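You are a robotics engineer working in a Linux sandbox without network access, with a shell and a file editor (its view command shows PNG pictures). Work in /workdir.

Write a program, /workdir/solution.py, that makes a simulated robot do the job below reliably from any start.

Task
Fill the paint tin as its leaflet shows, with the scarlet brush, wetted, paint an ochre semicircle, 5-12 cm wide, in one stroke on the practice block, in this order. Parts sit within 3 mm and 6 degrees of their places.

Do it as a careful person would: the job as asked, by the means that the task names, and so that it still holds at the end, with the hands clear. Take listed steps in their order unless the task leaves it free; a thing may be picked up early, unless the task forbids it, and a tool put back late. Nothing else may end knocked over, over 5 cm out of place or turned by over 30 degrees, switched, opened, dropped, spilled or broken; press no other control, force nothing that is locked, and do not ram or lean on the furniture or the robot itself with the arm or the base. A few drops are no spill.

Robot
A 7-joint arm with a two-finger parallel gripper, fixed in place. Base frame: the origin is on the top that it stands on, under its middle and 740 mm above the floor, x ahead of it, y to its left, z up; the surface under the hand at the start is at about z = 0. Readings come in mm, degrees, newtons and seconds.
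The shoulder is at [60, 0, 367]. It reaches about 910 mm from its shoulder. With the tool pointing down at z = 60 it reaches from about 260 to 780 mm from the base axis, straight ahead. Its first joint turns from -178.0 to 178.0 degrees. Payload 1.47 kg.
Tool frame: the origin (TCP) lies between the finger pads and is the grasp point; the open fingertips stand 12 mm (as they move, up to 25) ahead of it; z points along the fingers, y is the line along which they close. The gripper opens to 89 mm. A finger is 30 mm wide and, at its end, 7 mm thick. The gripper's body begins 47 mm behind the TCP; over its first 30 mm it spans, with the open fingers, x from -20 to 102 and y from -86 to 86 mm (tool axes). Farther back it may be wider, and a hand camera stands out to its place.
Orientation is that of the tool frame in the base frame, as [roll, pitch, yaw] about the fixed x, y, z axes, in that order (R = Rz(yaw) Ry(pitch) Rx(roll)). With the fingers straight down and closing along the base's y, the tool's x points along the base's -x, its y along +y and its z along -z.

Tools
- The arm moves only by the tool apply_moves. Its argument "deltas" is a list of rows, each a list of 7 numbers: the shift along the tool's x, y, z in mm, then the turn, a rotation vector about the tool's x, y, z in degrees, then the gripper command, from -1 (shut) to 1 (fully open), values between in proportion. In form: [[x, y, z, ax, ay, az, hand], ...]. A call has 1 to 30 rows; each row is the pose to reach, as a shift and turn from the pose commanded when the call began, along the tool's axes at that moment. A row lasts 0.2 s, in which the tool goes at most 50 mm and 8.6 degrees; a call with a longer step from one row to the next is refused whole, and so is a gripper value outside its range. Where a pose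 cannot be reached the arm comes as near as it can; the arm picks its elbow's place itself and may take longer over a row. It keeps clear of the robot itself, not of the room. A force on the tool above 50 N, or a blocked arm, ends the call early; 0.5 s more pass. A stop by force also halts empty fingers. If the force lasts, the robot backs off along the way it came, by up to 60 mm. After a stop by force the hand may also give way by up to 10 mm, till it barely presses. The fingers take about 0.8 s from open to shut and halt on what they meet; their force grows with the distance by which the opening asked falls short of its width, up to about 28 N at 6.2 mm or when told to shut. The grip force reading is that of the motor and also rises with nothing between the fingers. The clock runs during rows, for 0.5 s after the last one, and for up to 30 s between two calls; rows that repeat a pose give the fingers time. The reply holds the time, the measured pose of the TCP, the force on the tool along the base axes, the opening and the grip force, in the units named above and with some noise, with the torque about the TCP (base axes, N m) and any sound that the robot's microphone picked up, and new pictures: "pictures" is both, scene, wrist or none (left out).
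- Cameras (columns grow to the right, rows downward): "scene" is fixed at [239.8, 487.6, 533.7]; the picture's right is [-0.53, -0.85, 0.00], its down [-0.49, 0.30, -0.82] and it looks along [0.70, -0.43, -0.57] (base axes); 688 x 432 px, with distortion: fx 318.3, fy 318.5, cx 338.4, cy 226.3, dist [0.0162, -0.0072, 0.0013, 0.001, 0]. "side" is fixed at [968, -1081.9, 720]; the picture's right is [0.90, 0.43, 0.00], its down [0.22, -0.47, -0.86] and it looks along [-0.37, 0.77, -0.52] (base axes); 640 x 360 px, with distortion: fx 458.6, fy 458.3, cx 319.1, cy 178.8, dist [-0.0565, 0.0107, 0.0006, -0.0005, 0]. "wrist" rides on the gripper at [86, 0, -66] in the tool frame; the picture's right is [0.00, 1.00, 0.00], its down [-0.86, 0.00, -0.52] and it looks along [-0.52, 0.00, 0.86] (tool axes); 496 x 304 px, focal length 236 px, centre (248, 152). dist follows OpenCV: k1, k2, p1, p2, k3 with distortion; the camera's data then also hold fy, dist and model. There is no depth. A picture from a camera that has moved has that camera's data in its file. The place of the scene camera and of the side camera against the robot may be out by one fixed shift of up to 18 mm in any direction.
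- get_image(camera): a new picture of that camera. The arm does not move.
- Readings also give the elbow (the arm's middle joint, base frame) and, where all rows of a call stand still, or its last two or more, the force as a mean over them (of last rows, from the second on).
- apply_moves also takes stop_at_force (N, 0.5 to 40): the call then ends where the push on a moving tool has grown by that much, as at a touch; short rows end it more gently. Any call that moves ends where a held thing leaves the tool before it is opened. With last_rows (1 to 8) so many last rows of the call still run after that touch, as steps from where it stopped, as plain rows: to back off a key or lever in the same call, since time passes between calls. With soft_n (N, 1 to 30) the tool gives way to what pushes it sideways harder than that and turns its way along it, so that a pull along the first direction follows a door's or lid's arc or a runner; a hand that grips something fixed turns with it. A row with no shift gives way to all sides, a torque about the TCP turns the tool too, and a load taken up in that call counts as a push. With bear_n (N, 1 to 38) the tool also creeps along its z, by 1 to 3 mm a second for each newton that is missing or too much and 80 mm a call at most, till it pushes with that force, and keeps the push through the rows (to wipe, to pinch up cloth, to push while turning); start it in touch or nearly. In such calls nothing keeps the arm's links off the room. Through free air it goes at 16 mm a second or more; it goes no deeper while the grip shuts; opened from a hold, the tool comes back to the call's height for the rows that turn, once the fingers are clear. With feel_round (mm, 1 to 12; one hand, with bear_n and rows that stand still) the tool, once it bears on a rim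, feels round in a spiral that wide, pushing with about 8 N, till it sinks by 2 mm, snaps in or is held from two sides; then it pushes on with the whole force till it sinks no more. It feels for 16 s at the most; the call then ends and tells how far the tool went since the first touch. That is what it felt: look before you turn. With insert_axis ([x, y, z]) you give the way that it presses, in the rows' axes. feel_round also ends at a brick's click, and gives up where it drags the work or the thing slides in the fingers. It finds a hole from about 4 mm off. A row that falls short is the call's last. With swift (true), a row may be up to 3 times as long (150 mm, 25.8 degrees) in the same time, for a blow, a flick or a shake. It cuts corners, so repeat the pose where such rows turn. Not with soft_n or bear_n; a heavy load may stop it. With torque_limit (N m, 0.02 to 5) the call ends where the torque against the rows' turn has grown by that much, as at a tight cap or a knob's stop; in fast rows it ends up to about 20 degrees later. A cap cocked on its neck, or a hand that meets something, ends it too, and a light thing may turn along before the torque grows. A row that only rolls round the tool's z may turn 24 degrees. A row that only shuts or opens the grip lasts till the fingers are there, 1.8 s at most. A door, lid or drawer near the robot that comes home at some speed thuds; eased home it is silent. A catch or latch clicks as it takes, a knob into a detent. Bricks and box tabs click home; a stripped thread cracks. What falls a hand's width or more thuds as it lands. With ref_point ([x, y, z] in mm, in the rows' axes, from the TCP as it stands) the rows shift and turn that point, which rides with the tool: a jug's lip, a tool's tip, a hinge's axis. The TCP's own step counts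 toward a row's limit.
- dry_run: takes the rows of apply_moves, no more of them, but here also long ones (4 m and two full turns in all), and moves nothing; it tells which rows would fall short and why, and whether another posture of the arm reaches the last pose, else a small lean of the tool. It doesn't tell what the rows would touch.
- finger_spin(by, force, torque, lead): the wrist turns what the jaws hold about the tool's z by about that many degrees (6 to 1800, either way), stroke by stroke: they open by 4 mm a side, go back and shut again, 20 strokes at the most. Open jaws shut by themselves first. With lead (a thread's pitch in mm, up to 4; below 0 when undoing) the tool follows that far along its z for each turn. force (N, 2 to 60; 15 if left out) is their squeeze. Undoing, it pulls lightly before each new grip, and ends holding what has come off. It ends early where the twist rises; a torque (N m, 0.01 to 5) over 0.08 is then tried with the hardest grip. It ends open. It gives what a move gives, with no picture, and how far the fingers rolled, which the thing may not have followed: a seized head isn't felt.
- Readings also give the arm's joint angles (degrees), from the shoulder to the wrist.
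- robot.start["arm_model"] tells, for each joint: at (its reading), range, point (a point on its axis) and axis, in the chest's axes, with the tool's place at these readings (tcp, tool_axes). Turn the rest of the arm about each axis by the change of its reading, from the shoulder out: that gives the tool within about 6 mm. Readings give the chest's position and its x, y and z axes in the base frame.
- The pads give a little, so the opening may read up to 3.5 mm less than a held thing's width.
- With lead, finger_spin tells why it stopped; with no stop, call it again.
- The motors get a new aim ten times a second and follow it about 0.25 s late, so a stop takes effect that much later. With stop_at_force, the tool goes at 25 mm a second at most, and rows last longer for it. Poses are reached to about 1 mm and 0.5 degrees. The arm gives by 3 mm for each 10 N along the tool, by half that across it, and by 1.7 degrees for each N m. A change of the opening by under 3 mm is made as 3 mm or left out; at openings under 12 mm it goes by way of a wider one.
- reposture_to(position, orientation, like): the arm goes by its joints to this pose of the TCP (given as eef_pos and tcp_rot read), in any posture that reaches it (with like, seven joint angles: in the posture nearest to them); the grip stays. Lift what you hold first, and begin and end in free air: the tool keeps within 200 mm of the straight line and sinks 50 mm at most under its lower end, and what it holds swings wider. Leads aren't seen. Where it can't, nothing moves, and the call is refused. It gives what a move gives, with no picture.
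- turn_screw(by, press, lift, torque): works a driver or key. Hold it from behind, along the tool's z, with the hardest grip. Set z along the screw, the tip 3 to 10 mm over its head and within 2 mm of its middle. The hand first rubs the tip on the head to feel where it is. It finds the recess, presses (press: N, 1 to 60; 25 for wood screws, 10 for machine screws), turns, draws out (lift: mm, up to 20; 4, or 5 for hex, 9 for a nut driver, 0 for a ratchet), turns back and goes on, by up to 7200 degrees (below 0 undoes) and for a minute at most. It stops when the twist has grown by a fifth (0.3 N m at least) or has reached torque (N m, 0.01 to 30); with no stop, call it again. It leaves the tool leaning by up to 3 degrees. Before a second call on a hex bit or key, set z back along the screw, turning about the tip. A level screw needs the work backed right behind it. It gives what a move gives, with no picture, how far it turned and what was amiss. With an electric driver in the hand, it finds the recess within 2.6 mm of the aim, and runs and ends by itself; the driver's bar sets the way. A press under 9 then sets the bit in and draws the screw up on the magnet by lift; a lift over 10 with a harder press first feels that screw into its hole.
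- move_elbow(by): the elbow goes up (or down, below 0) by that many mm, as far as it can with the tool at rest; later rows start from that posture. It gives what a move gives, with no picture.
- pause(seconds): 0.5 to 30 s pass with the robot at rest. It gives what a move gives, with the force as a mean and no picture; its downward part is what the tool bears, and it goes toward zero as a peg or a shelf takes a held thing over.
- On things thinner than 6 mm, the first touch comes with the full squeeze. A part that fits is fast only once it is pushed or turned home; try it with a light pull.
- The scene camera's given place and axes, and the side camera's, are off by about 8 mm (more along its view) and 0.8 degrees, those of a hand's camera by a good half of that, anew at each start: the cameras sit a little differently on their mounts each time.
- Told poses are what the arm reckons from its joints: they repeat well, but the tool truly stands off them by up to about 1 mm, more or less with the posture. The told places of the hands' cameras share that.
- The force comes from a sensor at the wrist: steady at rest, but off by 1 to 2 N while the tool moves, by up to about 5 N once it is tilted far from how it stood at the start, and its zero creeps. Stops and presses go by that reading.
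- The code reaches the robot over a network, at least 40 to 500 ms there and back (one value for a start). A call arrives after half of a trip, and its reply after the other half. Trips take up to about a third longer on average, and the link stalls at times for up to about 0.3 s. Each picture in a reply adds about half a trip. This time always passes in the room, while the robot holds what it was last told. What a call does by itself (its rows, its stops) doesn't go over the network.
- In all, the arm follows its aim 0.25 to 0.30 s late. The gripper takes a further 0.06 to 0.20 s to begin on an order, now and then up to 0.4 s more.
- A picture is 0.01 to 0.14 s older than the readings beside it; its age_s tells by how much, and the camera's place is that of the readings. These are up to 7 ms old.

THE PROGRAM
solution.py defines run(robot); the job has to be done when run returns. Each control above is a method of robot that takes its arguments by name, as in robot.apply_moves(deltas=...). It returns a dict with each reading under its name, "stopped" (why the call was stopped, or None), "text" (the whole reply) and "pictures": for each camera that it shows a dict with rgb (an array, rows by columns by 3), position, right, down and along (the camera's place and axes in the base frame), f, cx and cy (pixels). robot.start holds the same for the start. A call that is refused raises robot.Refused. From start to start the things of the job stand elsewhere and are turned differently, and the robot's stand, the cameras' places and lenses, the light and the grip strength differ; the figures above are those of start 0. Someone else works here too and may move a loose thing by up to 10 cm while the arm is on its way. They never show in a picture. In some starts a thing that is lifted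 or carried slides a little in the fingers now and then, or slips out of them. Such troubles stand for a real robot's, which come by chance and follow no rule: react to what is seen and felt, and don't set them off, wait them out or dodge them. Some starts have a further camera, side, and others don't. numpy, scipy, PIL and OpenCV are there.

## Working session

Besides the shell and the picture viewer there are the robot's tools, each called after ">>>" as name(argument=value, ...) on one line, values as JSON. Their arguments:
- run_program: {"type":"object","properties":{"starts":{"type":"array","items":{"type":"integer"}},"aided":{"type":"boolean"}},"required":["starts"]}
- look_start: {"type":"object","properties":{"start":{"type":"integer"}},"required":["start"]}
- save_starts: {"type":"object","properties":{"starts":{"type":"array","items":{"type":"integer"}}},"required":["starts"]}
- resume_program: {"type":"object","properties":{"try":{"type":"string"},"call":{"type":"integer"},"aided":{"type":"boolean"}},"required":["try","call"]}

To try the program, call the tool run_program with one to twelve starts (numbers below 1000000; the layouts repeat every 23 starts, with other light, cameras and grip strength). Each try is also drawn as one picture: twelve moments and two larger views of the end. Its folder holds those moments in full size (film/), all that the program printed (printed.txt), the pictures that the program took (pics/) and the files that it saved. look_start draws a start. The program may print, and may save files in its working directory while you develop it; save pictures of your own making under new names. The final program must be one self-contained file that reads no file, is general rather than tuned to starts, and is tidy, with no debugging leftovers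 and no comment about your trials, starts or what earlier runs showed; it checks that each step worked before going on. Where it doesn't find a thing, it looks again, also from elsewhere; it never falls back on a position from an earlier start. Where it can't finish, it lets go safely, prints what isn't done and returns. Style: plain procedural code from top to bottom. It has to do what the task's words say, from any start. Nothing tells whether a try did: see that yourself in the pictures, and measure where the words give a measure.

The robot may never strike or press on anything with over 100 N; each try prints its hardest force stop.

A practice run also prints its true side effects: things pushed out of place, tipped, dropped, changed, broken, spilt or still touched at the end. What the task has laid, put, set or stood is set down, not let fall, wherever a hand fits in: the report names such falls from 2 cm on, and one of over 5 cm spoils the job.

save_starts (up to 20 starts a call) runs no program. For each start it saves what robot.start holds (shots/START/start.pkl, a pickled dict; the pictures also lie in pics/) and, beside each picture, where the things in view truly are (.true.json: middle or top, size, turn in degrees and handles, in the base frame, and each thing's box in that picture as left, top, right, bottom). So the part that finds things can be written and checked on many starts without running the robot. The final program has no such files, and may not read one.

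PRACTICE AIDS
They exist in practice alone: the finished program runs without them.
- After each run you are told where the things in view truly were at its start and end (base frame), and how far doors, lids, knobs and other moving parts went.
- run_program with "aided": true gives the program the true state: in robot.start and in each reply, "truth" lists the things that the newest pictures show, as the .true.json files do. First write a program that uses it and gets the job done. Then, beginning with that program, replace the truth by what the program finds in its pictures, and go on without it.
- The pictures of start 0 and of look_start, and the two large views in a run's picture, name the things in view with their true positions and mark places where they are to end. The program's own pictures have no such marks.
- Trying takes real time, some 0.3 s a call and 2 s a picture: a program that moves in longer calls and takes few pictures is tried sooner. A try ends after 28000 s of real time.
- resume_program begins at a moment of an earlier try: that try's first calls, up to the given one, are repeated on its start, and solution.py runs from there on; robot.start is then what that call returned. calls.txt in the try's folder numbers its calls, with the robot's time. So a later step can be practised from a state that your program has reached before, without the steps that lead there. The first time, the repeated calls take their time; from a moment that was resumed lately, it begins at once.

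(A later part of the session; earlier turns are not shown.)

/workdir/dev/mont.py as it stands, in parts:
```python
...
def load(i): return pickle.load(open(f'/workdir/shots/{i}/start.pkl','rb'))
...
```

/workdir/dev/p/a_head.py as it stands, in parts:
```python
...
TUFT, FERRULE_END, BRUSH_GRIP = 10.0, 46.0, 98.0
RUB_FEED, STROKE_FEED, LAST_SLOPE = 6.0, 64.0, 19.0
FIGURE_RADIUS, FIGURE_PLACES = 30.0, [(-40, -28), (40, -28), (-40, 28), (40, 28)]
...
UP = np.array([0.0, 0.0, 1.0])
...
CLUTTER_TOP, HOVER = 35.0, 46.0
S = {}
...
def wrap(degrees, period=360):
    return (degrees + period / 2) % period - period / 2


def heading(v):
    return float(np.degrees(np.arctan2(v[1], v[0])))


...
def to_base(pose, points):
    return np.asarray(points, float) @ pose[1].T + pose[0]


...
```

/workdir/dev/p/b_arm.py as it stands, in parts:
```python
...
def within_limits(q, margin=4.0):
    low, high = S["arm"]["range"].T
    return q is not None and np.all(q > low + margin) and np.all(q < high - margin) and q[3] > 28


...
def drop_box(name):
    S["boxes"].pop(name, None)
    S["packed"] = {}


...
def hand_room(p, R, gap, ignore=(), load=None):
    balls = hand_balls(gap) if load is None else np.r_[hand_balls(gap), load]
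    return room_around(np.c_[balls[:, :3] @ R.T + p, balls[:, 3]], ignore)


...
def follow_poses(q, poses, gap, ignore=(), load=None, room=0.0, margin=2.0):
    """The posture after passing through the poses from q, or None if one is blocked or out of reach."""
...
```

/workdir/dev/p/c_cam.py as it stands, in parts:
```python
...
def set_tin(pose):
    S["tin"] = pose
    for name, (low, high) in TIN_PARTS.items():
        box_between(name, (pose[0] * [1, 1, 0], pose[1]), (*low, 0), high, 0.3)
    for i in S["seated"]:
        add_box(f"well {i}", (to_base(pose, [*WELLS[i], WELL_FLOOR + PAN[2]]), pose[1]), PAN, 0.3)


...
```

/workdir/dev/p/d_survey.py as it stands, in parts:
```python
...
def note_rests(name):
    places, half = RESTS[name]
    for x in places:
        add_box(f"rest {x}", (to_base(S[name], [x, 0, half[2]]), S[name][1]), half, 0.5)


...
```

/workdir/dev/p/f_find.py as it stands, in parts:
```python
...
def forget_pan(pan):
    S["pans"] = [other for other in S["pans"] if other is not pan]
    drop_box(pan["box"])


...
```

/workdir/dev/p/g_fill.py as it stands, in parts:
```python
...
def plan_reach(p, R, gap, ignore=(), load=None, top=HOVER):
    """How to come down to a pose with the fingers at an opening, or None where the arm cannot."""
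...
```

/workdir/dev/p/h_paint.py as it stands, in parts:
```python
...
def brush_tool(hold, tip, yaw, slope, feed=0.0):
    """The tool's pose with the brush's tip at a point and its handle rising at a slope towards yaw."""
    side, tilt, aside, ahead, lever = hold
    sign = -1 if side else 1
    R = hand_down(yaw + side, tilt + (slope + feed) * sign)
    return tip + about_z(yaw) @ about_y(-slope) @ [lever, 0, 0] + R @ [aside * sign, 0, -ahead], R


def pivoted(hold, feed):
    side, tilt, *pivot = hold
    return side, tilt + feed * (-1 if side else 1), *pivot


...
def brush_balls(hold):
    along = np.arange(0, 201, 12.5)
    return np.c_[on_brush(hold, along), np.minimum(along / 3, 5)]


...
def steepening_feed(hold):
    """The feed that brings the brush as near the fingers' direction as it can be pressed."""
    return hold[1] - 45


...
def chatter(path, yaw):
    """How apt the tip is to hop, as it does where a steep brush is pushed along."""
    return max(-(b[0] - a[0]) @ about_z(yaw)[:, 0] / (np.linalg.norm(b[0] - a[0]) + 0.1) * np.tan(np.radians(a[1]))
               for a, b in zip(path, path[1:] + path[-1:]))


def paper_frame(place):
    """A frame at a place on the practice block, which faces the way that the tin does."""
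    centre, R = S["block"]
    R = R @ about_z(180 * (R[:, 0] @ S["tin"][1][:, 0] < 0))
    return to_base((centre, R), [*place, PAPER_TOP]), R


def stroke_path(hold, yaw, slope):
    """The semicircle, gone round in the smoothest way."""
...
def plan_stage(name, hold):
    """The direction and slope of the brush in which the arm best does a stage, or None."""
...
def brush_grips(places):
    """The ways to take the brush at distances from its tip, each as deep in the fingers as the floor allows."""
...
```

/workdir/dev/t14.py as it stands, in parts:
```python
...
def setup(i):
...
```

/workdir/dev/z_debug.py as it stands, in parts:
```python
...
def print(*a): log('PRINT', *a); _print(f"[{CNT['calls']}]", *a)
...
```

```bash
cd /workdir && cat dev/p/b_arm.py
```

```text
# ---------------------------------------------------------------- arm model

def learn_arm(start):
    model, chest = start["arm_model"], np.array(start["chest position"])
    S["arm"] = {"at": np.array(model["at"]), "range": np.array(model["range"]),
                "point": np.array(model["point"]) + chest,
                "axis": np.array([unit(a) for a in model["axis"]]),
                "tcp": np.array(model["tcp"]) + chest,
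                "tool": Rotation.from_matrix(np.array(model["tool_axes"]).T).as_matrix()}
    S["shoulder"] = S["arm"]["point"][1]


def forward(q):
    """The tool's position and rotation, and each joint's point and axis."""
    arm, R, t = S["arm"], np.eye(3), np.zeros(3)
    points, axes = np.empty((7, 3)), np.empty((7, 3))
    for i in range(7):
        points[i], axes[i] = R @ arm["point"][i] + t, R @ arm["axis"][i]
        R = R @ turn(arm["axis"][i], q[i] - arm["at"][i])
        t = points[i] - R @ arm["point"][i]
    return R @ arm["tcp"] + t, R @ arm["tool"], points, axes


def solve_near(p, R, seed, tidy=False):
    """Joint angles for a pose, from a seed; tidy also brings the elbow over the arm's plane."""
    q, weight = np.array(seed, float), np.array([0, 0, 1, 0, 0.25, 0, 0])
    for step in range(45):
        here, axes_now, points, axes = forward(q)
        error = np.r_[p - here, 200 * cv2.Rodrigues(R @ axes_now.T)[0].ravel()]
        miss = np.linalg.norm(error)
        if miss < 0.2 and (not tidy or step > 10):
            return q
        if step > 20 and miss > 15:
            return None
        J = np.r_[np.cross(axes, here - points).T, 200 * axes.T]
        change = np.degrees(J.T @ np.linalg.solve(J @ J.T + 16 * np.eye(6), error))
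        if tidy and step < 14:
            null = np.linalg.svd(J)[2][-1]
            change -= null * np.clip(0.7 * (null @ (weight * q)) / (null @ (weight * null) + 0.02), -10, 10)
        q += change * min(1.0, 25 / max(np.abs(change).max(), 1e-9))
    return None


def within_limits(q, margin=4.0):
    low, high = S["arm"]["range"].T
    return q is not None and np.all(q > low + margin) and np.all(q < high - margin) and q[3] > 28


def postures(p, R):
    """The elbow-up postures that reach a pose, the plainest first."""
    wrist = p - 247 * R[:, 2] - S["shoulder"]
    if np.linalg.norm(wrist) > 715:
        return []
    found, steep = [], R[2, 2] < -0.9
    for fifth, sixth in ((0, 30 * steep), (90, 60), (-90, 60)):
        if steep and any(abs(q[2]) < 15 for q in found):
            break
        q = np.array([heading(wrist), 25, 0, 120, fifth, sixth, 0.0])
        M = forward(q)[1].T @ R
        q[6] = np.degrees(np.arctan2(M[1, 0] - M[0, 1], M[0, 0] + M[1, 1]))
        q = solve_near(p, R, q, tidy=True)
        if q is not None:
            q[::2] = wrap(q[::2])
            if within_limits(q) and abs(q[2]) < 60 and all(np.abs(q - k).max() > 15 for k in found):
                found.append(q)
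    return sorted(found, key=awkwardness)


def awkwardness(q):
    return (0.3 * abs(q[2]) + 0.15 * abs(q[4]) + max(0, 55 - q[3]) + 2 * max(0, q[3] - 170)
            + 0.5 * max(0, abs(q[2]) - 25) + max(0, abs(q[6]) - 150) + max(0, abs(q[4]) - 150) + max(0, -q[5] - 75))


# ---------------------------------------------------------------- obstacles

def add_box(name, pose, half, margin=1.0):
    S["boxes"][name] = (np.array(pose[0], float), np.array(pose[1], float), np.array(half, float), margin)
    S["packed"] = {}


def drop_box(name):
    S["boxes"].pop(name, None)
    S["packed"] = {}


def box_between(name, frame, low, high, margin=1.0):
    low, high = np.array(low, float), np.array(high, float)
    add_box(name, (to_base(frame, (low + high) / 2), frame[1]), (high - low) / 2, margin)


def room_around(balls, ignore=()):
    """The least free distance between balls (x, y, z, radius) and the known obstacles."""
    key = tuple(ignore)
    if key not in S["packed"]:
        kept = [box for name, box in S["boxes"].items() if name not in ignore]
        S["packed"][key] = [np.array(column) for column in zip(*kept)]
    centre, axes, half, margin = S["packed"][key]
    over = np.abs((balls[None, :, :3] - centre[:, None]) @ axes) - half[:, None]
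    distance = np.linalg.norm(np.maximum(over, 0), axis=2) + np.minimum(over.max(axis=2), 0)
    return float((distance - balls[:, 3] - margin[:, None]).min())


def hand_balls(gap):
    """Balls in the tool frame that cover the hand at an opening."""
    key = round(gap)
    if key not in S["hands"]:
        tip, half = tip_ahead(key), key / 2
        side = [[x, half + y, tip - z, 0] for x in (-15, -7.5, 0, 7.5, 15)
                for y, z in ((0, 0), (7, 0), (0, 7), (7, 7), (0, 16), (13, 16), (13, 30), (0, 30))]
        side += [[x, half + 8, tip - 48, 12] for x in (-8, 8)]
        side += [[0, half * 0.85 + 26, tip - 60, 13], [0, half * 0.72 + 43, tip - 78, 14]]
        side += [[x, y, -49, 3] for x in (-23, 23) for y in (0, 25, 49)]
        side += [[0, 26, -74, 29], [0, 22, -106, 35], [0, 16, -136, 40]]
        middle = [[91, 0, -83, 24], [60, 0, -108, 14], [-42, 0, -102, 30],
                  [0, 0, -172, 52], [0, 0, -215, 46], [0, 0, -255, 48]]
        S["hands"][key] = np.r_[side, np.array(side) * [1, -1, 1, 1], middle]
    return S["hands"][key]


def hand_room(p, R, gap, ignore=(), load=None):
    balls = hand_balls(gap) if load is None else np.r_[hand_balls(gap), load]
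    return room_around(np.c_[balls[:, :3] @ R.T + p, balls[:, 3]], ignore)


def arm_room(points):
    along = np.linspace(0, 1, 5)[:, None]
    return room_around(np.c_[points[5] + along * (points[3] - points[5]), [68, 78, 72, 72, 80]], ("column",))


def posture_room(q, gap, ignore=(), load=None):
    p, R, points, _ = forward(q)
    return min(hand_room(p, R, gap, ignore, load), arm_room(points))


def posture_for(p, R, gap, ignore=(), load=None, room=0.0):
    """A posture for the pose in which hand and arm are free, or None."""
    if hand_room(p, R, gap, ignore, load) >= room:
        for q in postures(p, R):
            if arm_room(forward(q)[2]) >= 0:
                return q
    return None


def follow_poses(q, poses, gap, ignore=(), load=None, room=0.0, margin=2.0):
    """The posture after passing through the poses from q, or None if one is blocked or out of reach."""
    for p, R in poses:
        q = solve_near(p, R, q)
        if not within_limits(q, margin) or posture_room(q, gap, ignore, load) < room:
            return None
    return q


def stand_obstacles():
    base = flat_pose(0, 0, 0)
    box_between("table", base, [-2000, -2000, -100], [2000, 2000, 0])
    box_between("stand", base, [-141, -132, 67], [141, 219, 101], 4)
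    box_between("foot", base, [-100, -100, 0], [100, 110, 70], 4)
    box_between("column", base, [-15, -75, 100], [135, 75, 470], 8)
    box_between("post", base, [-135, 140, 100], [-65, 210, 900], 8)


# ---------------------------------------------------------------- moving

def command(name, **arguments):
    try:
        reply = getattr(S["robot"], name)(**arguments)
    except S["robot"].Refused as refusal:
        raise Trouble(f"{name} was refused: {refusal}")
    S["now"] = reply
    return reply


def tool_pose():
    now = S["now"]
    return np.array(now["eef_pos"], float), Rotation.from_euler("xyz", now["tcp_rot"], degrees=True).as_matrix()


def joints():
    return np.array(S["now"]["joint angles"], float)


def opening():
    return float(S["now"]["finger_gap"])


def run_rows(poses, **options):
    """One call through the poses; tells whether something stopped it."""
    here, axes = tool_pose()
    rows = [[float(v) for v in (*(axes.T @ (p - here)), *rotation_vector(axes.T @ R), S["grip"])]
            for p, R in poses]
    return bool(command("apply_moves", deltas=rows, **options)["stopped"])


def move_to(p, R=None, step=30.0, **options):
    """Move straight to a pose; tells whether something stopped the move."""
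    while True:
        here, axes = tool_pose()
        spin = rotation_vector(axes.T @ (axes if R is None else R))
        count = int(max(1, np.ceil(np.linalg.norm(p - here) / step), np.ceil(np.linalg.norm(spin) / 7)))
        parts = [i / count for i in range(1, min(count, 29) + 1)]
        poses = [(here + (p - here) * t, axes @ turn(spin, t)) for t in parts + parts[-1:]]
        stopped = run_rows(poses, **options)
        if stopped or count <= 29:
            return stopped


def move_by(shift, step=30.0, **options):
    return move_to(tool_pose()[0] + shift, None, step, **options)


def set_opening(gap):
    S["grip"] = float(np.clip(gap / 44.5 - 1, -1, 1))
    run_rows([tool_pose()] * 2)


def way_is_free(route, gap, load):
    """Whether the straight joint moves through the postures keep off all obstacles, as far as the two ends allow."""
    ends = forward(route[0]), forward(route[-1])
    hand_rooms = [(p, hand_room(p, R, gap, (), load)) for p, R, *_ in ends]
    arm_need = min(7, *(arm_room(points) - 2 for _, _, points, _ in ends))
    for a, b in zip(route, route[1:]):
        count = int(np.ceil(np.abs((b - a) * [3, 3, 2, 2, 1, 1, 0.5]).max() / 4)) + 1
        for t in np.arange(1, count + 1) / count:
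            p, R, points, _ = forward(a + t * (b - a))
            hand_need = min(7, *(room - 1 + 0.1 * np.linalg.norm(p - end) for end, room in hand_rooms))
            if hand_room(p, R, gap, (), load) < hand_need or arm_room(points) < arm_need:
                return False
    return True


def plan_way(begin, goal, gap, load):
    """Postures from begin to goal, over the lowest of several arches that is free."""
    start, end = forward(begin)[0], forward(goal)[0]
    count = int(np.ceil(np.abs((goal - begin) * [1 / 30, 1 / 25, 1 / 45, 1 / 40, 1 / 60, 1 / 45, 1 / 165]).max()))
    for lift, pull in ((0, 0), (20, 0), (45, 0), (45, 70), (90, 0), (90, 90), (160, 60), (160, 170), (240, 220)):
        parts = [i / count for i in range(1, count)]
        route = [begin]
        for t in ([0] + parts + [1] if lift else parts):
            q = begin + t * (goal - begin)
            p, R = forward(q)[:2]
            outward = (p - S["shoulder"]) * [1, 1, 0]
            p = p - unit(outward) * np.clip(np.linalg.norm(outward) - 330, -pull, pull)
            p[2] = start[2] + t * (end[2] - start[2]) + lift
            route.append(solve_near(p, R, q))
        route.append(goal)
        if all(within_limits(q, 1) for q in route[1:]) and way_is_free(route, gap, load):
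            return route[1:]
    return None


def swing(begin, end):
    """Go along one leg of a way; tells whether something stopped the arm.

    It goes by its joints. Where that is refused, or is not free from a posture that the arm has taken up
    by itself, the tool follows the planned leg in rows.
    """
    p, R = forward(end)[:2]
    if np.abs(joints() - begin).max() < 20 or way_is_free([joints(), end], opening(), S["load"]):
        with contextlib.suppress(Trouble):
            angles = Rotation.from_matrix(R).as_euler("xyz", degrees=True).tolist()
            return bool(command("reposture_to", position=p.tolist(), orientation=angles, like=end.tolist())["stopped"])
    count = int(np.abs(end - begin) @ [3, 3, 2, 2, 1, 1, 1] / 7) + 3
    way = [forward(begin + t * (end - begin))[:2] for t in np.linspace(0, 1, count)]
    for first in range(0, count, 20):
        poses = way[first:first + 20]
        if run_rows(poses + poses[-1:]) or np.linalg.norm(tool_pose()[0] - poses[-1][0]) > 5:
            return True
    return False


def detours(begin, goal):
    """Postures to go through where there is no direct way: upright ones, then some by chance near either end."""
    for part in (0.5, 0, 1):
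        first, *_, last = begin + part * (goal - begin)
        yield np.array([first, 0, 0, 130, 0, 50, last])
    for end in (begin, goal) * 20:
        yield end + S["chance"].uniform(-1, 1, 7) * [20, 15, 20, 25, 35, 35, 35] - [0, 15, 0, 0, 0, 0, 0]


def find_way(begin, goal, gap, load):
    """A free way between two postures, if need be by a detour, or None."""
    route = plan_way(begin, goal, gap, load)
    for via in detours(begin, goal) if route is None else ():
        if within_limits(via) and posture_room(via, gap, (), load) > 15:
            first = plan_way(begin, via, gap, load)
            second = first and plan_way(via, goal, gap, load)
            if second:
                return first + second
    return route


def travel_if_free(goal):
    """Go through free air to a posture, with whatever is held: False if there is no way, or no posture."""
    route = None if goal is None else find_way(joints(), goal, opening(), S["load"])
    if route is None:
        return False
    for begin, end in zip([joints()] + route, route):
        if swing(begin, end):
            raise Trouble(f"the arm stopped on its way ({S['now']['stopped'] or 'it fell short'})")
    return True


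def travel(goal):
    if not travel_if_free(goal):
        raise Trouble("no free way")


def effort(q):
    return awkwardness(q) + 0.12 * np.abs((q - joints()) * [1, 1, 1, 1, 1, 1, 0.6]).max()
```

```bash
cd /workdir && cat dev/t14.py | head -40; grep -n "def plan_reach" -A32 dev/p/g_fill.py; grep -n "def carry_to" -A22 dev/p/g_fill.py; grep -n "def keep_trying" -A30 dev/p/*.py | cut -d- -f3- ; grep -n "def touch_down" -A25 dev/p/g_fill.py
cat > dev/t105.py <<'EOF'
__name__='x'; exec(open('dev/t14.py').read())
for i in map(int,sys.argv[1:]):
    setup(i); t=time.time()
    for p in list(S['pans']): forget_pan(p)
    S['seated']=set(range(12)); set_tin(S['tin']); drop_box('tube'); note_rests('brush'); S['brush home']=S['brush']; out=[]
    grips=[plan for plan in brush_grips([BRUSH_GRIP]) if plan["hold"][0]==180]
    for place in sorted(FIGURE_PLACES,key=lambda place: abs(np.linalg.norm(paper_frame(place)[0]-S["shoulder"])-600)):
        S['figure place']=place; best=None
        for g in grips[:1]+grips[-1:]:
            pl=plan_stage('stroke',pivoted(g['hold'],steepening_feed(g['hold'])+RUB_FEED))
            if pl and (best is None or pl['cost']<best['cost']): best=pl
        out.append(f"{place}:"+('--' if best is None else f"y{wrap(best['yaw']-heading(S['tin'][1][:,0])):.0f} s{best['slope']} c{best['cost']:.0f} ch{chatter(stroke_path(0,best['yaw'],best['slope']),best['yaw']):.2f}"))
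    print(i,S['block'][0][:2].round(),round(time.time()-t),[g['hold'][1] for g in grips],' | '.join(out),flush=True)
EOF
(timeout 560 python3 dev/t105.py 21 9 3 4 5 6 8 10 11 0 1 > /tmp/a.txt 2>&1 &) ; timeout 560 python3 dev/t105.py 13 14 15 16 19 20 2 7 12 17 18 22 > /tmp/b.txt 2>&1; sleep 5; cat /tmp/a.txt /tmp/b.txt
```

```text
exec(open('dev/off.py').read()); exec(open('dev/fake.py').read())
# planning with true poses
def setup(i):
    T,tin=fake(i); r=S['robot']; set_up(r); set_tin(tin); room_obstacles(); keep_above(CLUTTER_TOP)
    S['mat']=(to_base(tin,[0,75,0]),tin[1]); S['mat half']=np.array([400,160.]); box_between('mat',S['mat'],[-400,-160,0],[400,160,12],.5); leaflet_box(tin,-220,220,266)
    for n,xy in (('block',(205,-10)),('cup',(150,140)),('tube',(-200,150)),('brush',(275,90))): set_thing(n,(to_base(tin,[*xy,0]),tin[1]))
    for k,n in enumerate(NAMES):
        t=T[n+' whole pan']; R=about_z(t['yaw']); c=np.array(t['centre'],float); l=to_local(tin,c)
        if t['tilt'] in (90,180): R=R@about_y(t['tilt']); c[2]=round(c[2]-4)//12*12+(9.5 if t['tilt']==90 else 5.5)
        elif t['tilt']: R=turn(tin[1][:,0],t['tilt']*(1 if l[1]<0 else -1))@R; c[2]=np.abs(R[2])@PAN
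        else: c[2]=t['foot_top_z'][0]+5.5
        note_pan((c,R),k)
    return T
if __name__=='__main__':
  for i in map(int,sys.argv[1:]):
    setup(i); out=[]; t=time.time()
    for k in range(12):
        pan=pan_for(k); plan=direct_plan(k,pan) or turning_plan(pan)
        if plan is None: out.append(f'{k}:NONE'); forget_pan(pan); continue
        try:
            set_opening(plan['gap']); travel(plan['hover']); forget_pan(pan); S['load']=plan['load']; S['width']=0; set_opening(pan_width(plan['grip'][0]))
            if 'side' in plan: carry_to(plan_seating(k,plan['side'],S['load'])); S['way out']=None; S['load']=None
            else:
                pl=set_aside(plan['laying tilt']); out.append(f"{k}:t{tilt_of(pan['pose']):.0f} g{np.round(plan['grip']).astype(int).tolist()} l{plan['laying tilt']:.0f} c{plan['cost']:.0f}")
        except Trouble as e: out.append(f'{k}:{e}'); S['load']=None
        S['seated'].add(k); set_tin(S['tin'])
    print(i,round(time.time()-t),S['robot'].calls,' | '.join(out))
9:def plan_reach(p, R, gap, ignore=(), load=None, top=HOVER):
10-    """How to come down to a pose with the fingers at an opening, or None where the arm cannot."""
11-    ignore = (*ignore, "clutter")
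12-    q = posture_for(p, R, gap, ignore)
13-    if q is not None:
14-        rise = max(top + lowest(R, gap, load) - p[2], 12)
15-        for way in (UP - R[2, 1] * R[:, 1], -R[:, 2]):
16-            lift = way * rise / way[2]
17-            hover = follow_poses(q, [(p + lift * t, R) for t in (0.1, 0.25, 0.5, 0.75, 1)], gap, ignore)
18-            if hover is not None and posture_room(hover, gap, (), load) > 2:
19-                return {"tool": (p, R), "gap": gap, "lift": lift, "hover": hover, "load": load}
20-    return None
21-
22-
23-def hover_over(reach):
24-    """Go to the top of a reach with empty fingers, and take a picture there."""
25-    set_opening(reach["gap"])
26-    travel(reach["hover"])
27-    return look()
28-
29-
30-def take(reach, width):
31-    """Come down on a thing, shut the fingers on it and lift it."""
32-    p, R = reach["tool"]
33-    move_to(p + reach["lift"], R)
34-    S["way out"] = p + reach["lift"]
35-    if move_to(p, R, 5, stop_at_force=5):
36-        raise Trouble("the fingers met something on the way down")
37-    set_opening(0)
38-    if abs(opening() - width) > 2:
39-        set_opening(reach["gap"])
40-        raise Trouble("the fingers did not shut on the thing")
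41-    S["load"], S["width"] = reach["load"], opening()
71:def carry_to(reach):
72-    if reach is None:
73-        raise Trouble("the place cannot be reached")
74-    travel(reach["hover"])
75-    S["way out"] = reach["tool"][0] + reach["lift"]
76-    check_hold()
77-
78-
79-def free_places(clearance):
80-    """Level places on the mat or in front of it, with room round them and in easy reach, nearest first."""
81-    here, places = tool_pose()[0], []
82-    for place in to_base(S["mat"], grid_points(np.arange(-360, 361, 20), np.arange(-280, 141, 20), (0,))):
83-        above = np.array([[*place[:2], 18, clearance], [*place[:2], 140, 115]])
84-        if (320 < np.linalg.norm((place - S["shoulder"])[:2]) < 600
85-                and room_around(above, ("table", "mat", "clutter")) > 0
86-                and on_mat(place, clearance) == on_mat(place, -clearance)):
87-            places.append(place + UP * MAT_TOP * on_mat(place))
88-    return sorted(places, key=lambda place: np.linalg.norm(place - here) + np.linalg.norm(place - S["tin"][0]))
89-
90-
91-def set_aside(tilt, clearance=50):
92-    """Lay what is held on a free place, with the tool at a tilt: the place.
93-
dev/p/g_fill.py:147:def keep_trying(step, tries, *arguments):
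    """Repeat a step until it reports that it is done, or the same trouble keeps coming back."""
    troubles = []
    for _ in range(tries):
        try:
            if S["held"] is None and step(*arguments):
                return True
            if S["held"] is not None:
                recover()
        except Trouble as trouble:
            print(f"Trying again: {trouble}")
            recover()
            troubles.append(str(trouble))
            if troubles.count(troubles[-1]) == 9:
                break
    return False


# ---------------------------------------------------------------- filling the tin

def pan_width(side):
    return 2 * PAN[int(side % 180 == 0)]


def grip_on_pan(pose, grip):
    """The tool's pose on a pan.

    A grip is (side, tilt, skew, aside, depth). Side 0 or 180 takes the pan by its ends and 90 or 270
    by its long sides. With a skew the pads meet these faces at an angle, and set the pan straight as
    they shut. Aside and depth place the fingertips from the pan's middle, along the tool's x and z.
    """
57:def touch_down(p, R, force, beyond=4.0):
58-    """Lower what is held towards a pose until it touches: how far above the pose that was."""
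59-    move_to(np.array([p[0], p[1], tool_pose()[0][2]]), R)
60-    move_to(p - beyond * UP, R, 1.5, stop_at_force=force)
61-    check_hold()
62-    return tool_pose()[0][2] - p[2]
63-
64-
65-def let_go(gap):
66-    set_opening(gap)
67-    S["load"] = S["held"] = None
68-    withdraw()
69-
70-
71-def carry_to(reach):
72-    if reach is None:
73-        raise Trouble("the place cannot be reached")
74-    travel(reach["hover"])
75-    S["way out"] = reach["tool"][0] + reach["lift"]
76-    check_hold()
77-
78-
79-def free_places(clearance):
80-    """Level places on the mat or in front of it, with room round them and in easy reach, nearest first."""
81-    here, places = tool_pose()[0], []
82-    for place in to_base(S["mat"], grid_points(np.arange(-360, 361, 20), np.arange(-280, 141, 20), (0,))):
21 [220. 105.] 6 [0, -10, -19, -22] (-40, 28):y30 s31 c82 ch0.38 | (40, 28):-- | (-40, -28):-- | (40, -28):--
9 [220. 105.] 6 [0, -10, -19, -22] (-40, 28):y30 s31 c82 ch0.38 | (40, 28):-- | (-40, -28):-- | (40, -28):--
3 [220. 155.] 6 [0, -10, -19, -22] (-40, 28):y30 s35 c85 ch0.41 | (-40, -28):-- | (40, 28):y50 s35 c98 ch0.32 | (40, -28):--
4 [213. 210.] 7 [0, -10, -19, -22] (-40, 28):y11 s27 c73 ch0.39 | (-40, -28):-- | (40, 28):y31 s31 c83 ch0.37 | (40, -28):--
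5 [220. 155.] 6 [0, -10, -19, -22] (-40, 28):y30 s35 c84 ch0.41 | (-40, -28):-- | (40, 28):y50 s35 c98 ch0.32 | (40, -28):--
6 [279. -60.] 8 [0, -10, -19, -22] (-40, 28):y14 s31 c74 ch0.41 | (40, 28):y174 s35 c86 ch0.45 | (-40, -28):y54 s35 c77 ch0.34 | (40, -28):--
8 [269. -50.] 8 [0, -10, -19, -22] (-40, 28):y-124 s31 c70 ch0.35 | (40, 28):y36 s35 c85 ch0.38 | (-40, -28):y56 s35 c74 ch0.35 | (40, -28):--
10 [315.  60.] 11 [0, -10, -19, -22] (-40, 28):y-44 s27 c65 ch0.29 | (-40, -28):y116 s27 c69 ch0.28 | (40, 28):y-124 s31 c74 ch0.35 | (40, -28):y96 s35 c83 ch0.35
11 [265. -46.] 7 [0, -10, -19, -22] (-40, 28):y-145 s31 c77 ch0.36 | (40, 28):y55 s39 c116 ch0.37 | (-40, -28):y55 s31 c83 ch0.32 | (40, -28):--
0 [ 639. -301.] 13 [-10, -19, -22] (-40, -28):y105 s27 c56 ch0.32 | (-40, 28):y-115 s27 c48 ch0.36 | (40, -28):y125 s27 c45 ch0.29 | (40, 28):y-95 s27 c67 ch0.42
1 [695. 220.] 12 [-19, -22] (-40, -28):y-120 s27 c47 ch0.34 | (-40, 28):y-120 s27 c50 ch0.34 | (40, -28):-- | (40, 28):--
13 [220. 155.] 6 [0, -10, -19, -22] (-40, 28):y30 s35 c84 ch0.41 | (-40, -28):-- | (40, 28):y50 s35 c98 ch0.32 | (40, -28):--
14 [220. 205.] 7 [0, -10, -19, -22] (-40, 28):y10 s27 c73 ch0.39 | (-40, -28):-- | (40, 28):y30 s35 c84 ch0.41 | (40, -28):--
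15 [236. 149.] 7 [0, -10, -19, -22] (-40, 28):y29 s35 c86 ch0.41 | (-40, -28):-- | (40, 28):y29 s31 c91 ch0.38 | (40, -28):--
16 [220. 105.] 6 [0, -10, -19, -22] (-40, 28):y30 s31 c82 ch0.38 | (40, 28):-- | (-40, -28):-- | (40, -28):--
19 [220. 144.] 6 [0, -10, -19, -22] (-40, 28):y32 s35 c85 ch0.40 | (-40, -28):-- | (40, 28):y52 s35 c101 ch0.33 | (40, -28):--
20 [301. -11.] 10 [0, -10, -19, -22] (-40, 28):y15 s31 c76 ch0.41 | (-40, -28):y115 s27 c58 ch0.29 | (40, 28):y35 s35 c85 ch0.38 | (40, -28):--
2 [695. 220.] 12 [-19, -22] (-40, -28):y-120 s27 c47 ch0.34 | (-40, 28):y-120 s27 c50 ch0.34 | (40, -28):-- | (40, 28):--
7 [695. 220.] 12 [-19, -22] (-40, -28):y-120 s27 c47 ch0.34 | (-40, 28):y-120 s27 c50 ch0.34 | (40, -28):-- | (40, 28):--
12 [ 647. -336.] 12 [-19, -22] (-40, -28):y105 s27 c55 ch0.32 | (-40, 28):y-115 s27 c48 ch0.36 | (40, -28):-- | (40, 28):--
17 [ 647. -336.] 12 [-19, -22] (-40, -28):y-115 s27 c49 ch0.36 | (-40, 28):y-115 s27 c48 ch0.36 | (40, -28):-- | (40, 28):--
18 [710. 228.] 11 [-22] (-40, -28):y-120 s27 c47 ch0.34 | (-40, 28):y-100 s27 c54 ch0.41 | (40, -28):-- | (40, 28):--
22 [695. 220.] 12 [-19, -22] (-40, -28):y-120 s27 c47 ch0.34 | (-40, 28):y-120 s27 c50 ch0.34 | (40, -28):-- | (40, 28):--
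```

```bash
cd /workdir && cat > dev/t106.py <<'EOF'
__name__='x'; exec(open('dev/t14.py').read())
i=int(sys.argv[1]); setup(i)
for p in list(S['pans']): forget_pan(p)
S['seated']=set(range(12)); set_tin(S['tin']); drop_box('tube'); note_rests('brush'); S['brush home']=S['brush']
grips=[plan for plan in brush_grips([BRUSH_GRIP]) if plan["hold"][0]==180]
drop_box('brush')
ty=heading(S['tin'][1][:,0])
for place in eval(sys.argv[2]):
  S['figure place']=place
  for g in grips[:1]+grips[-1:]:
    hold=pivoted(g['hold'],steepening_feed(g['hold'])+RUB_FEED); load=brush_balls(hold); top=HOVER
    print(place,np.round(hold,1))
    for slope in (23,27,31,35,39,43):
        row=''
        for y in range(0,360,5):
            yaw=ty+y
            path=stroke_path(hold,yaw,slope); poses=[brush_tool(hold,tip,yaw,*rest) for tip,*rest in path]
            checked=poses[::len(poses)//17+1]+[poses[-1],(poses[-1][0]+30*UP,poses[-1][1])]
            raised=load[to_base(poses[0],load[:,:3])[:,2]>top+20]
            room=min(hand_room(*pose,10,("clutter",),raised) for pose in checked)
            if room<=3: row+='r'; continue
            reach=plan_reach(*poses[0],10,(),load,top)
            if not reach: row+='p'; continue
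            if not within_limits(reach['hover'],8): row+='h'; continue
            end=follow_poses(reach["hover"],checked,10,("clutter",),room=1,margin=8)
            row+='#' if end is not None else 'f'
        print(' ',slope,row)
EOF
(python3 dev/t106.py 21 "[(-40,28),(40,28)]" > /tmp/a.txt 2>&1 &); python3 dev/t106.py 21 "[(-40,-28),(-42,-18)]"; sleep 3; cat /tmp/a.txt
```

```text
(-40, -28) [180.   39.   15.   13.2  83. ]
  23 rrrrrrrrrrrrrrrrrrrrrrrrrrrrrrrrrrrrrrrrrrrrrrrrrrrrrrrrrrrrrrrrrrrrrrrr
  27 rrrrrrrrrrrrrrrrrrrrrrrrrrrrrrrrrrrrrrrrrrrrrrrrrrrrrrrrrrrrrrrrrrrrrrrr
  31 rrrrrrrrrrrrrrrrrrrrrrrrrrrrrrrrrrrrrrrrrrrrrrrrrrrrrrrrrrrrrrrrrrrrrrrr
  35 rrrrrrrrrrrrrrrrrrrrrrrrrrrrrrrrrrrrrrrrrrrrrrrrrrrrrrrrrrrrrrrrrrrrrrrr
  39 rrrrrrrrrrrrrrrrrrrrrrrrrrrrrrrrrrrrrrrrrrrrrrrrrrrrrrrrrrrrrrrrrrrrrrrr
  43 rrrrrrrrrrrrrrrrrrrrrrrrrrrrrrrrrrrrrrrrrrrrrrrrrrrrrrrrrrrrrrrrrrrrrrrr
(-40, -28) [180.   39.   11.3  13.2  86.7]
  23 rrrrrrrrrrrrrrrrrrrrrrrrrrrrrrrrrrrrrrrrrrrrrrrrrrrrrrrrrrrrrrrrrrrrrrrr
  27 rrrrrrrrrrrrrrrrrrrrrrrrrrrrrrrrrrrrrrrrrrrrrrrrrrrrrrrrrrrrrrrrrrrrrrrr
  31 rrrrrrrrrrrrrrrrrrrrrrrrrrrrrrrrrrrrrrrrrrrrrrrrrrrrrrrrrrrrrrrrrrrrrrrr
  35 rrrrrrrrrrrrrrrrrrrrrrrrrrrrrrrrrrrrrrrrrrrrrrrrrrrrrrrrrrrrrrrrrrrrrrrr
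  39 rrrrrrrrrrrrrrrrrrrrrrrrrrrrrrrrrrrrrrrrrrrrrrrrrrrrrrrrrrrrrrrrrrrrrrrr
  43 rrrrrrrrrrrrrrrrrrrrrrrrrrrrrrrrrrrrrrrrrrrrrrrrrrrrrrrrrrrrrrrrrrrrrrrr
(-42, -18) [180.   39.   15.   13.2  83. ]
  23 rrrrrrrrrrrrrrrrrrrrrrrrrrrrrrrrrrrrrrrrrrrrrrrrrrrrrrrrrrrrrrrrrrrrrrrr
  27 rrrrrrrrrrrrrrrrrrrrrrrrrrrrrrrrrrrrrrrrrrrrrrrrrrrrrrrrrrrrrrrrrrrrrrrr
  31 rrrrrrrrrrrrrrrrrrrrrrrrrrrrrrrrrrrrrrrrrrrrrrrrrrrrrrrrrrrrrrrrrrrrrrrr
  35 rrrrrrrrrrrrrrrrrrrrrrrrrrrrrrrrrrrrrrrrrrrrrrrrrrrrrrrrrrrrrrrrrrrrrrrr
  39 rrrrrrrrrrrrrrrrrrrrrrrrrrrrrrrrrrrrrrrrrrrrrrrrrrrrrrrrrrrrrrrrrrrrrrrr
  43 rrrrrrrrrrrrrrrrrrrrrrrrrrrrrrrrrrrrrrrrrrrrrrrrrrrrrrrrrrrrrrrrrrrrrrrr
(-42, -18) [180.   39.   11.3  13.2  86.7]
  23 rrrrrrrrrrrrrrrrrrrrrrrrrrrrrrrrrrrrrrrrrrrrrrrrrrrrrrrrrrrrrrrrrrrrrrrr
  27 rrrrrrrrrrrrrrrrrrrrrrrrrrrrrrrrrrrrrrrrrrrrrrrrrrrrrrrrrrrrrrrrrrrrrrrr
  31 rrrrrrrrrrrrrrrrrrrrrrrrrrrrrrrrrrrrrrrrrrrrrrrrrrrrrrrrrrrrrrrrrrrrrrrr
  35 rrrrrrrrrrrrrrrrrrrrrrrrrrrrrrrrrrrrrrrrrrrrrrrrrrrrrrrrrrrrrrrrrrrrrrrr
  39 rrrrrrrrrrrrrrrrrrrrrrrrrrrrrrrrrrrrrrrrrrrrrrrrrrrrrrrrrrrrrrrrrrrrrrrr
  43 rrrrrrrrrrrrrrrrrrrrrrrrrrrrrrrrrrrrrrrrrrrrrrrrrrrrrrrrrrrrrrrrrrrrrrrr
```

```bash
cd /workdir && sleep 5; cat /tmp/a.txt
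```

```text
(-40, 28) [180.   39.   15.   13.2  83. ]
  23 phffffffffrrrrrrrrrrrrrrrrrrrrrrhhfffffrrrrrrrrrrrrrrrrrrrrrrrrrrrrrrrpp
  27 hhhfffffffrrrrrrrrrrrrrrrrrrrrrrhfffffffrrrrrrrrrrrrrrrrrrrrrrrrrrrrrrph
  31 phhhhf##fffrrrrrrrrrrrrrrrrrrrrrfffffffff#rrrrrrrrrrrrrrrrrrrrrrrrrrrppp
  35 ppphhhf####rrrrrrrrrrrrrrrrrrrrrffffff##fffrrrrrrrrrrrrrrrrrrrrrrrrrrppp
  39 pppphhhf###rrrrrrrrrrrrrrrrrrrrrf#####fffhhhhrrrrrrrrrrrrrrrrrrrrrrrpppp
  43 ppppphhh###rrrrrrrrrrrrrrrrrrrrr#####ffhhhhpprrrrrrrrrrrrrrrrrrrrrrppppp
(-40, 28) [180.   39.   11.3  13.2  86.7]
  23 hhhfffffffrrrrrrrrrrrrrrrrrrrrrrhhfffffrrrrrrrrrrrrrrrrrrrrrrrrrrrrrrrpp
  27 hhhhffffffrrrrrrrrrrrrrrrrrrrrrrhfffffffrrrrrrrrrrrrrrrrrrrrrrrrrrrrrrpp
  31 phhhhf###ffrrrrrrrrrrrrrrrrrrrrrfffffffff#rrrrrrrrrrrrrrrrrrrrrrrrrrrppp
  35 ppphhhff###rrrrrrrrrrrrrrrrrrrrrfffff###fffhrrrrrrrrrrrrrrrrrrrrrrrrrppp
  39 pppphhhf###rrrrrrrrrrrrrrrrrrrrr######fffhhhhrrrrrrrrrrrrrrrrrrrrrrrpppp
  43 ppppphhh####rrrrrrrrrrrrrrrrrrrr####fffhhhhpprrrrrrrrrrrrrrrrrrrrrrppppp
(40, 28) [180.   39.   15.   13.2  83. ]
  23 ppfffffffffrrrrrrrrrrrrrrrrrrrrrfffffffrrrrrrrrrrrrrrrrrrrrrrrrrrrrrrrpp
  27 phhhfffffffrrrrrrrrrrrrrrrrrrrrrffffffffrrrrrrrrrrrrrrrrrrrrrrrrrrrrrrpp
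  31 pphhhhfffffrrrrrrrrrrrrrrrrrrrrrffffffhhhprrrrrrrrrrrrrrrrrrrrrrrrrrrppp
  35 pppphhhfffrrrrrrrrrrrrrrrrrrrrrrfffhhhhppprrrrrrrrrrrrrrrrrrrrrrrrrrrppp
  39 pppppphhhfrrfrrrrrrrrrrrrrrrrrrrhhhhhppppprrrrrrrrrrrrrrrrrrrrrrrrrrrppp
  43 pppppppphrrrfrrrrrrrrrrrrrrrrrrrhhpppppppprrrrrrrrrrrrrrrrrrrrrrrrrrpppp
(40, 28) [180.   39.   11.3  13.2  86.7]
  23 phhffffffffrrrrrrrrrrrrrrrrrrrrrfffffffrrrrrrrrrrrrrrrrrrrrrrrrrrrrrrrpp
  27 phhhfffffffrrrrrrrrrrrrrrrrrrrrrfffffffhrrrrrrrrrrrrrrrrrrrrrrrrrrrrrrpp
  31 pphhhhfffffrrrrrrrrrrrrrrrrrrrrrfffffhhhhprrrrrrrrrrrrrrrrrrrrrrrrrrrppp
  35 pppphhhfffrrrrrrrrrrrrrrrrrrrrrrfffhhhhppprrrrrrrrrrrrrrrrrrrrrrrrrrrppp
  39 pppppphhhhrrfrrrrrrrrrrrrrrrrrrrhhhhpppppprrrrrrrrrrrrrrrrrrrrrrrrrrrppp
  43 pppppppphrrrfrrrrrrrrrrrrrrrrrrrhppppppppprrrrrrrrrrrrrrrrrrrrrrrrrrpppp
```

```bash
cd /workdir; sed -i "s/within_limits(reach\['hover'\],8)/within_limits(reach['hover'],M)/; s/margin=8/margin=M/; s/^i=int(sys.argv\[1\]);/M=float(sys.argv[3]); i=int(sys.argv[1]);/; s/grips\[:1\]+grips\[-1:\]/grips[-1:]/" dev/t106.py; (python3 dev/t106.py 21 "[(38,35),(20,35),(0,35)]" 8 > /tmp/a.txt 2>&1 &); python3 dev/t106.py 21 "[(38,35),(40,28),(38,32)]" 4; sleep 12; cat /tmp/a.txt
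```

```text
(38, 35) [180.   39.   11.3  13.2  86.7]
  23 fffffffffffrrrrrrrrrrrrrrrrrrrrfff#####frrrrrrrrrrrrrrrrrrrrrrrrrrrrrrpp
  27 hffffffffffrrrrrrrrrrrrrrrrrrrrfffff##fffrrrrrrrrrrrrrrrrrrrrrrrrrrrrppp
  31 pphff####fffrrrrrrrrrrrrrrrrrrrfff####ffhhprrrrrrrrrrrrrrrrrrrrrrrrrrppp
  35 ppphfff#####rrrrrrrrrrrrrrrrrrr####ffffhppprrrrrrrrrrrrrrrrrrrrrrrrrpppp
  39 ppppphff###r#rrrrrrrrrrrrrrrrrr##ffffpppppprrrrrrrrrrrrrrrrrrrrrrrrrpppp
  43 ppppppphf##r#rrrrrrrrrrrrrrrrrrfffhpppppppprrrrrrrrrrrrrrrrrrrrrrrrppppp
(40, 28) [180.   39.   11.3  13.2  86.7]
  23 p##ffffffffrrrrrrrrrrrrrrrrrrrrrff##f##rrrrrrrrrrrrrrrrrrrrrrrrrrrrrrrpp
  27 phfffffffffrrrrrrrrrrrrrrrrrrrrrf##f##ffrrrrrrrrrrrrrrrrrrrrrrrrrrrrrrpp
  31 pphff####ffrrrrrrrrrrrrrrrrrrrrrf####fffhprrrrrrrrrrrrrrrrrrrrrrrrrrrppp
  35 pppphfff##rrrrrrrrrrrrrrrrrrrrrr##ffffhppprrrrrrrrrrrrrrrrrrrrrrrrrrrppp
  39 pppppphfffrr#rrrrrrrrrrrrrrrrrrrffffpppppprrrrrrrrrrrrrrrrrrrrrrrrrrrppp
  43 pppppppphrrr#rrrrrrrrrrrrrrrrrrrfppppppppprrrrrrrrrrrrrrrrrrrrrrrrrrpppp
(38, 32) [180.   39.   11.3  13.2  86.7]
  23 p##ffffffffrrrrrrrrrrrrrrrrrrrrfff#####frrrrrrrrrrrrrrrrrrrrrrrrrrrrrrpp
  27 phfffffffffrrrrrrrrrrrrrrrrrrrrff#ff##ffrrrrrrrrrrrrrrrrrrrrrrrrrrrrrrpp
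  31 pphff####fffrrrrrrrrrrrrrrrrrrrff####fffhprrrrrrrrrrrrrrrrrrrrrrrrrrrppp
  35 ppphhff#####rrrrrrrrrrrrrrrrrrr####fffhppprrrrrrrrrrrrrrrrrrrrrrrrrrrppp
  39 ppppphfff##r#rrrrrrrrrrrrrrrrrr#ffffhppppprrrrrrrrrrrrrrrrrrrrrrrrrrpppp
  43 ppppppppffrr#rrrrrrrrrrrrrrrrrrfffpppppppprrrrrrrrrrrrrrrrrrrrrrrrrppppp
(38, 35) [180.   39.   11.3  13.2  86.7]
  23 hhfffffffffrrrrrrrrrrrrrrrrrrrrfffffffffrrrrrrrrrrrrrrrrrrrrrrrrrrrrrrpp
  27 hhhffffffffrrrrrrrrrrrrrrrrrrrrfffffffffhrrrrrrrrrrrrrrrrrrrrrrrrrrrrppp
  31 pphhhff##fffrrrrrrrrrrrrrrrrrrrfffffffhhhhprrrrrrrrrrrrrrrrrrrrrrrrrrppp
  35 ppphhhhfff##rrrrrrrrrrrrrrrrrrrfffffhhhhppprrrrrrrrrrrrrrrrrrrrrrrrrpppp
  39 ppppphhhhffr#rrrrrrrrrrrrrrrrrrfffhhhpppppprrrrrrrrrrrrrrrrrrrrrrrrrpppp
  43 ppppppphhhhrfrrrrrrrrrrrrrrrrrrhhhhpppppppprrrrrrrrrrrrrrrrrrrrrrrrppppp
(20, 35) [180.   39.   11.3  13.2  86.7]
  23 phfffffffffrrrrrrrrrrrrrrrrrrrrhffffffffrrrrrrrrrrrrrrrrrrrrrrrrrrrrrrpp
  27 phhhfffffffrrrrrrrrrrrrrrrrrrrrffffffffffrrrrrrrrrrrrrrrrrrrrrrrrrrrrppp
  31 pphhhff##fffrrrrrrrrrrrrrrrrrrrfffffffffhhhrrrrrrrrrrrrrrrrrrrrrrrrrrppp
  35 ppphhhhff###rrrrrrrrrrrrrrrrrrrfffffffhhhppprrrrrrrrrrrrrrrrrrrrrrrrpppp
  39 ppppphhhfff##rrrrrrrrrrrrrrrrrrffffhhhhppppprrrrrrrrrrrrrrrrrrrrrrrrpppp
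  43 ppppppphhhff#rrrrrrrrrrrrrrrrrrfhhhhpppppppprrrrrrrrrrrrrrrrrrrrrrrppppp
(0, 35) [180.   39.   11.3  13.2  86.7]
  23 hhffffffffffrrrrrrrrrrrrrrrrrrrhhfffffffrrrrrrrrrrrrrrrrrrrrrrrrrrrrrrpp
  27 hhhhffffffffrrrrrrrrrrrrrrrrrrrffffffffffrrrrrrrrrrrrrrrrrrrrrrrrrrrrppp
  31 pphhhff#ffffrrrrrrrrrrrrrrrrrrrffffffffffhhrrrrrrrrrrrrrrrrrrrrrrrrrrppp
  35 ppphhhfff###rrrrrrrrrrrrrrrrrrrffff#ffffhhhpprrrrrrrrrrrrrrrrrrrrrrrpppp
  39 pppphhhhff###rrrrrrrrrrrrrrrrrrffffffhhhhppppprrrrrrrrrrrrrrrrrrrrrrpppp
  43 pppppphhhff##rrrrrrrrrrrrrrrrrrfffhhhhhppppppprrrrrrrrrrrrrrrrrrrrrppppp
```

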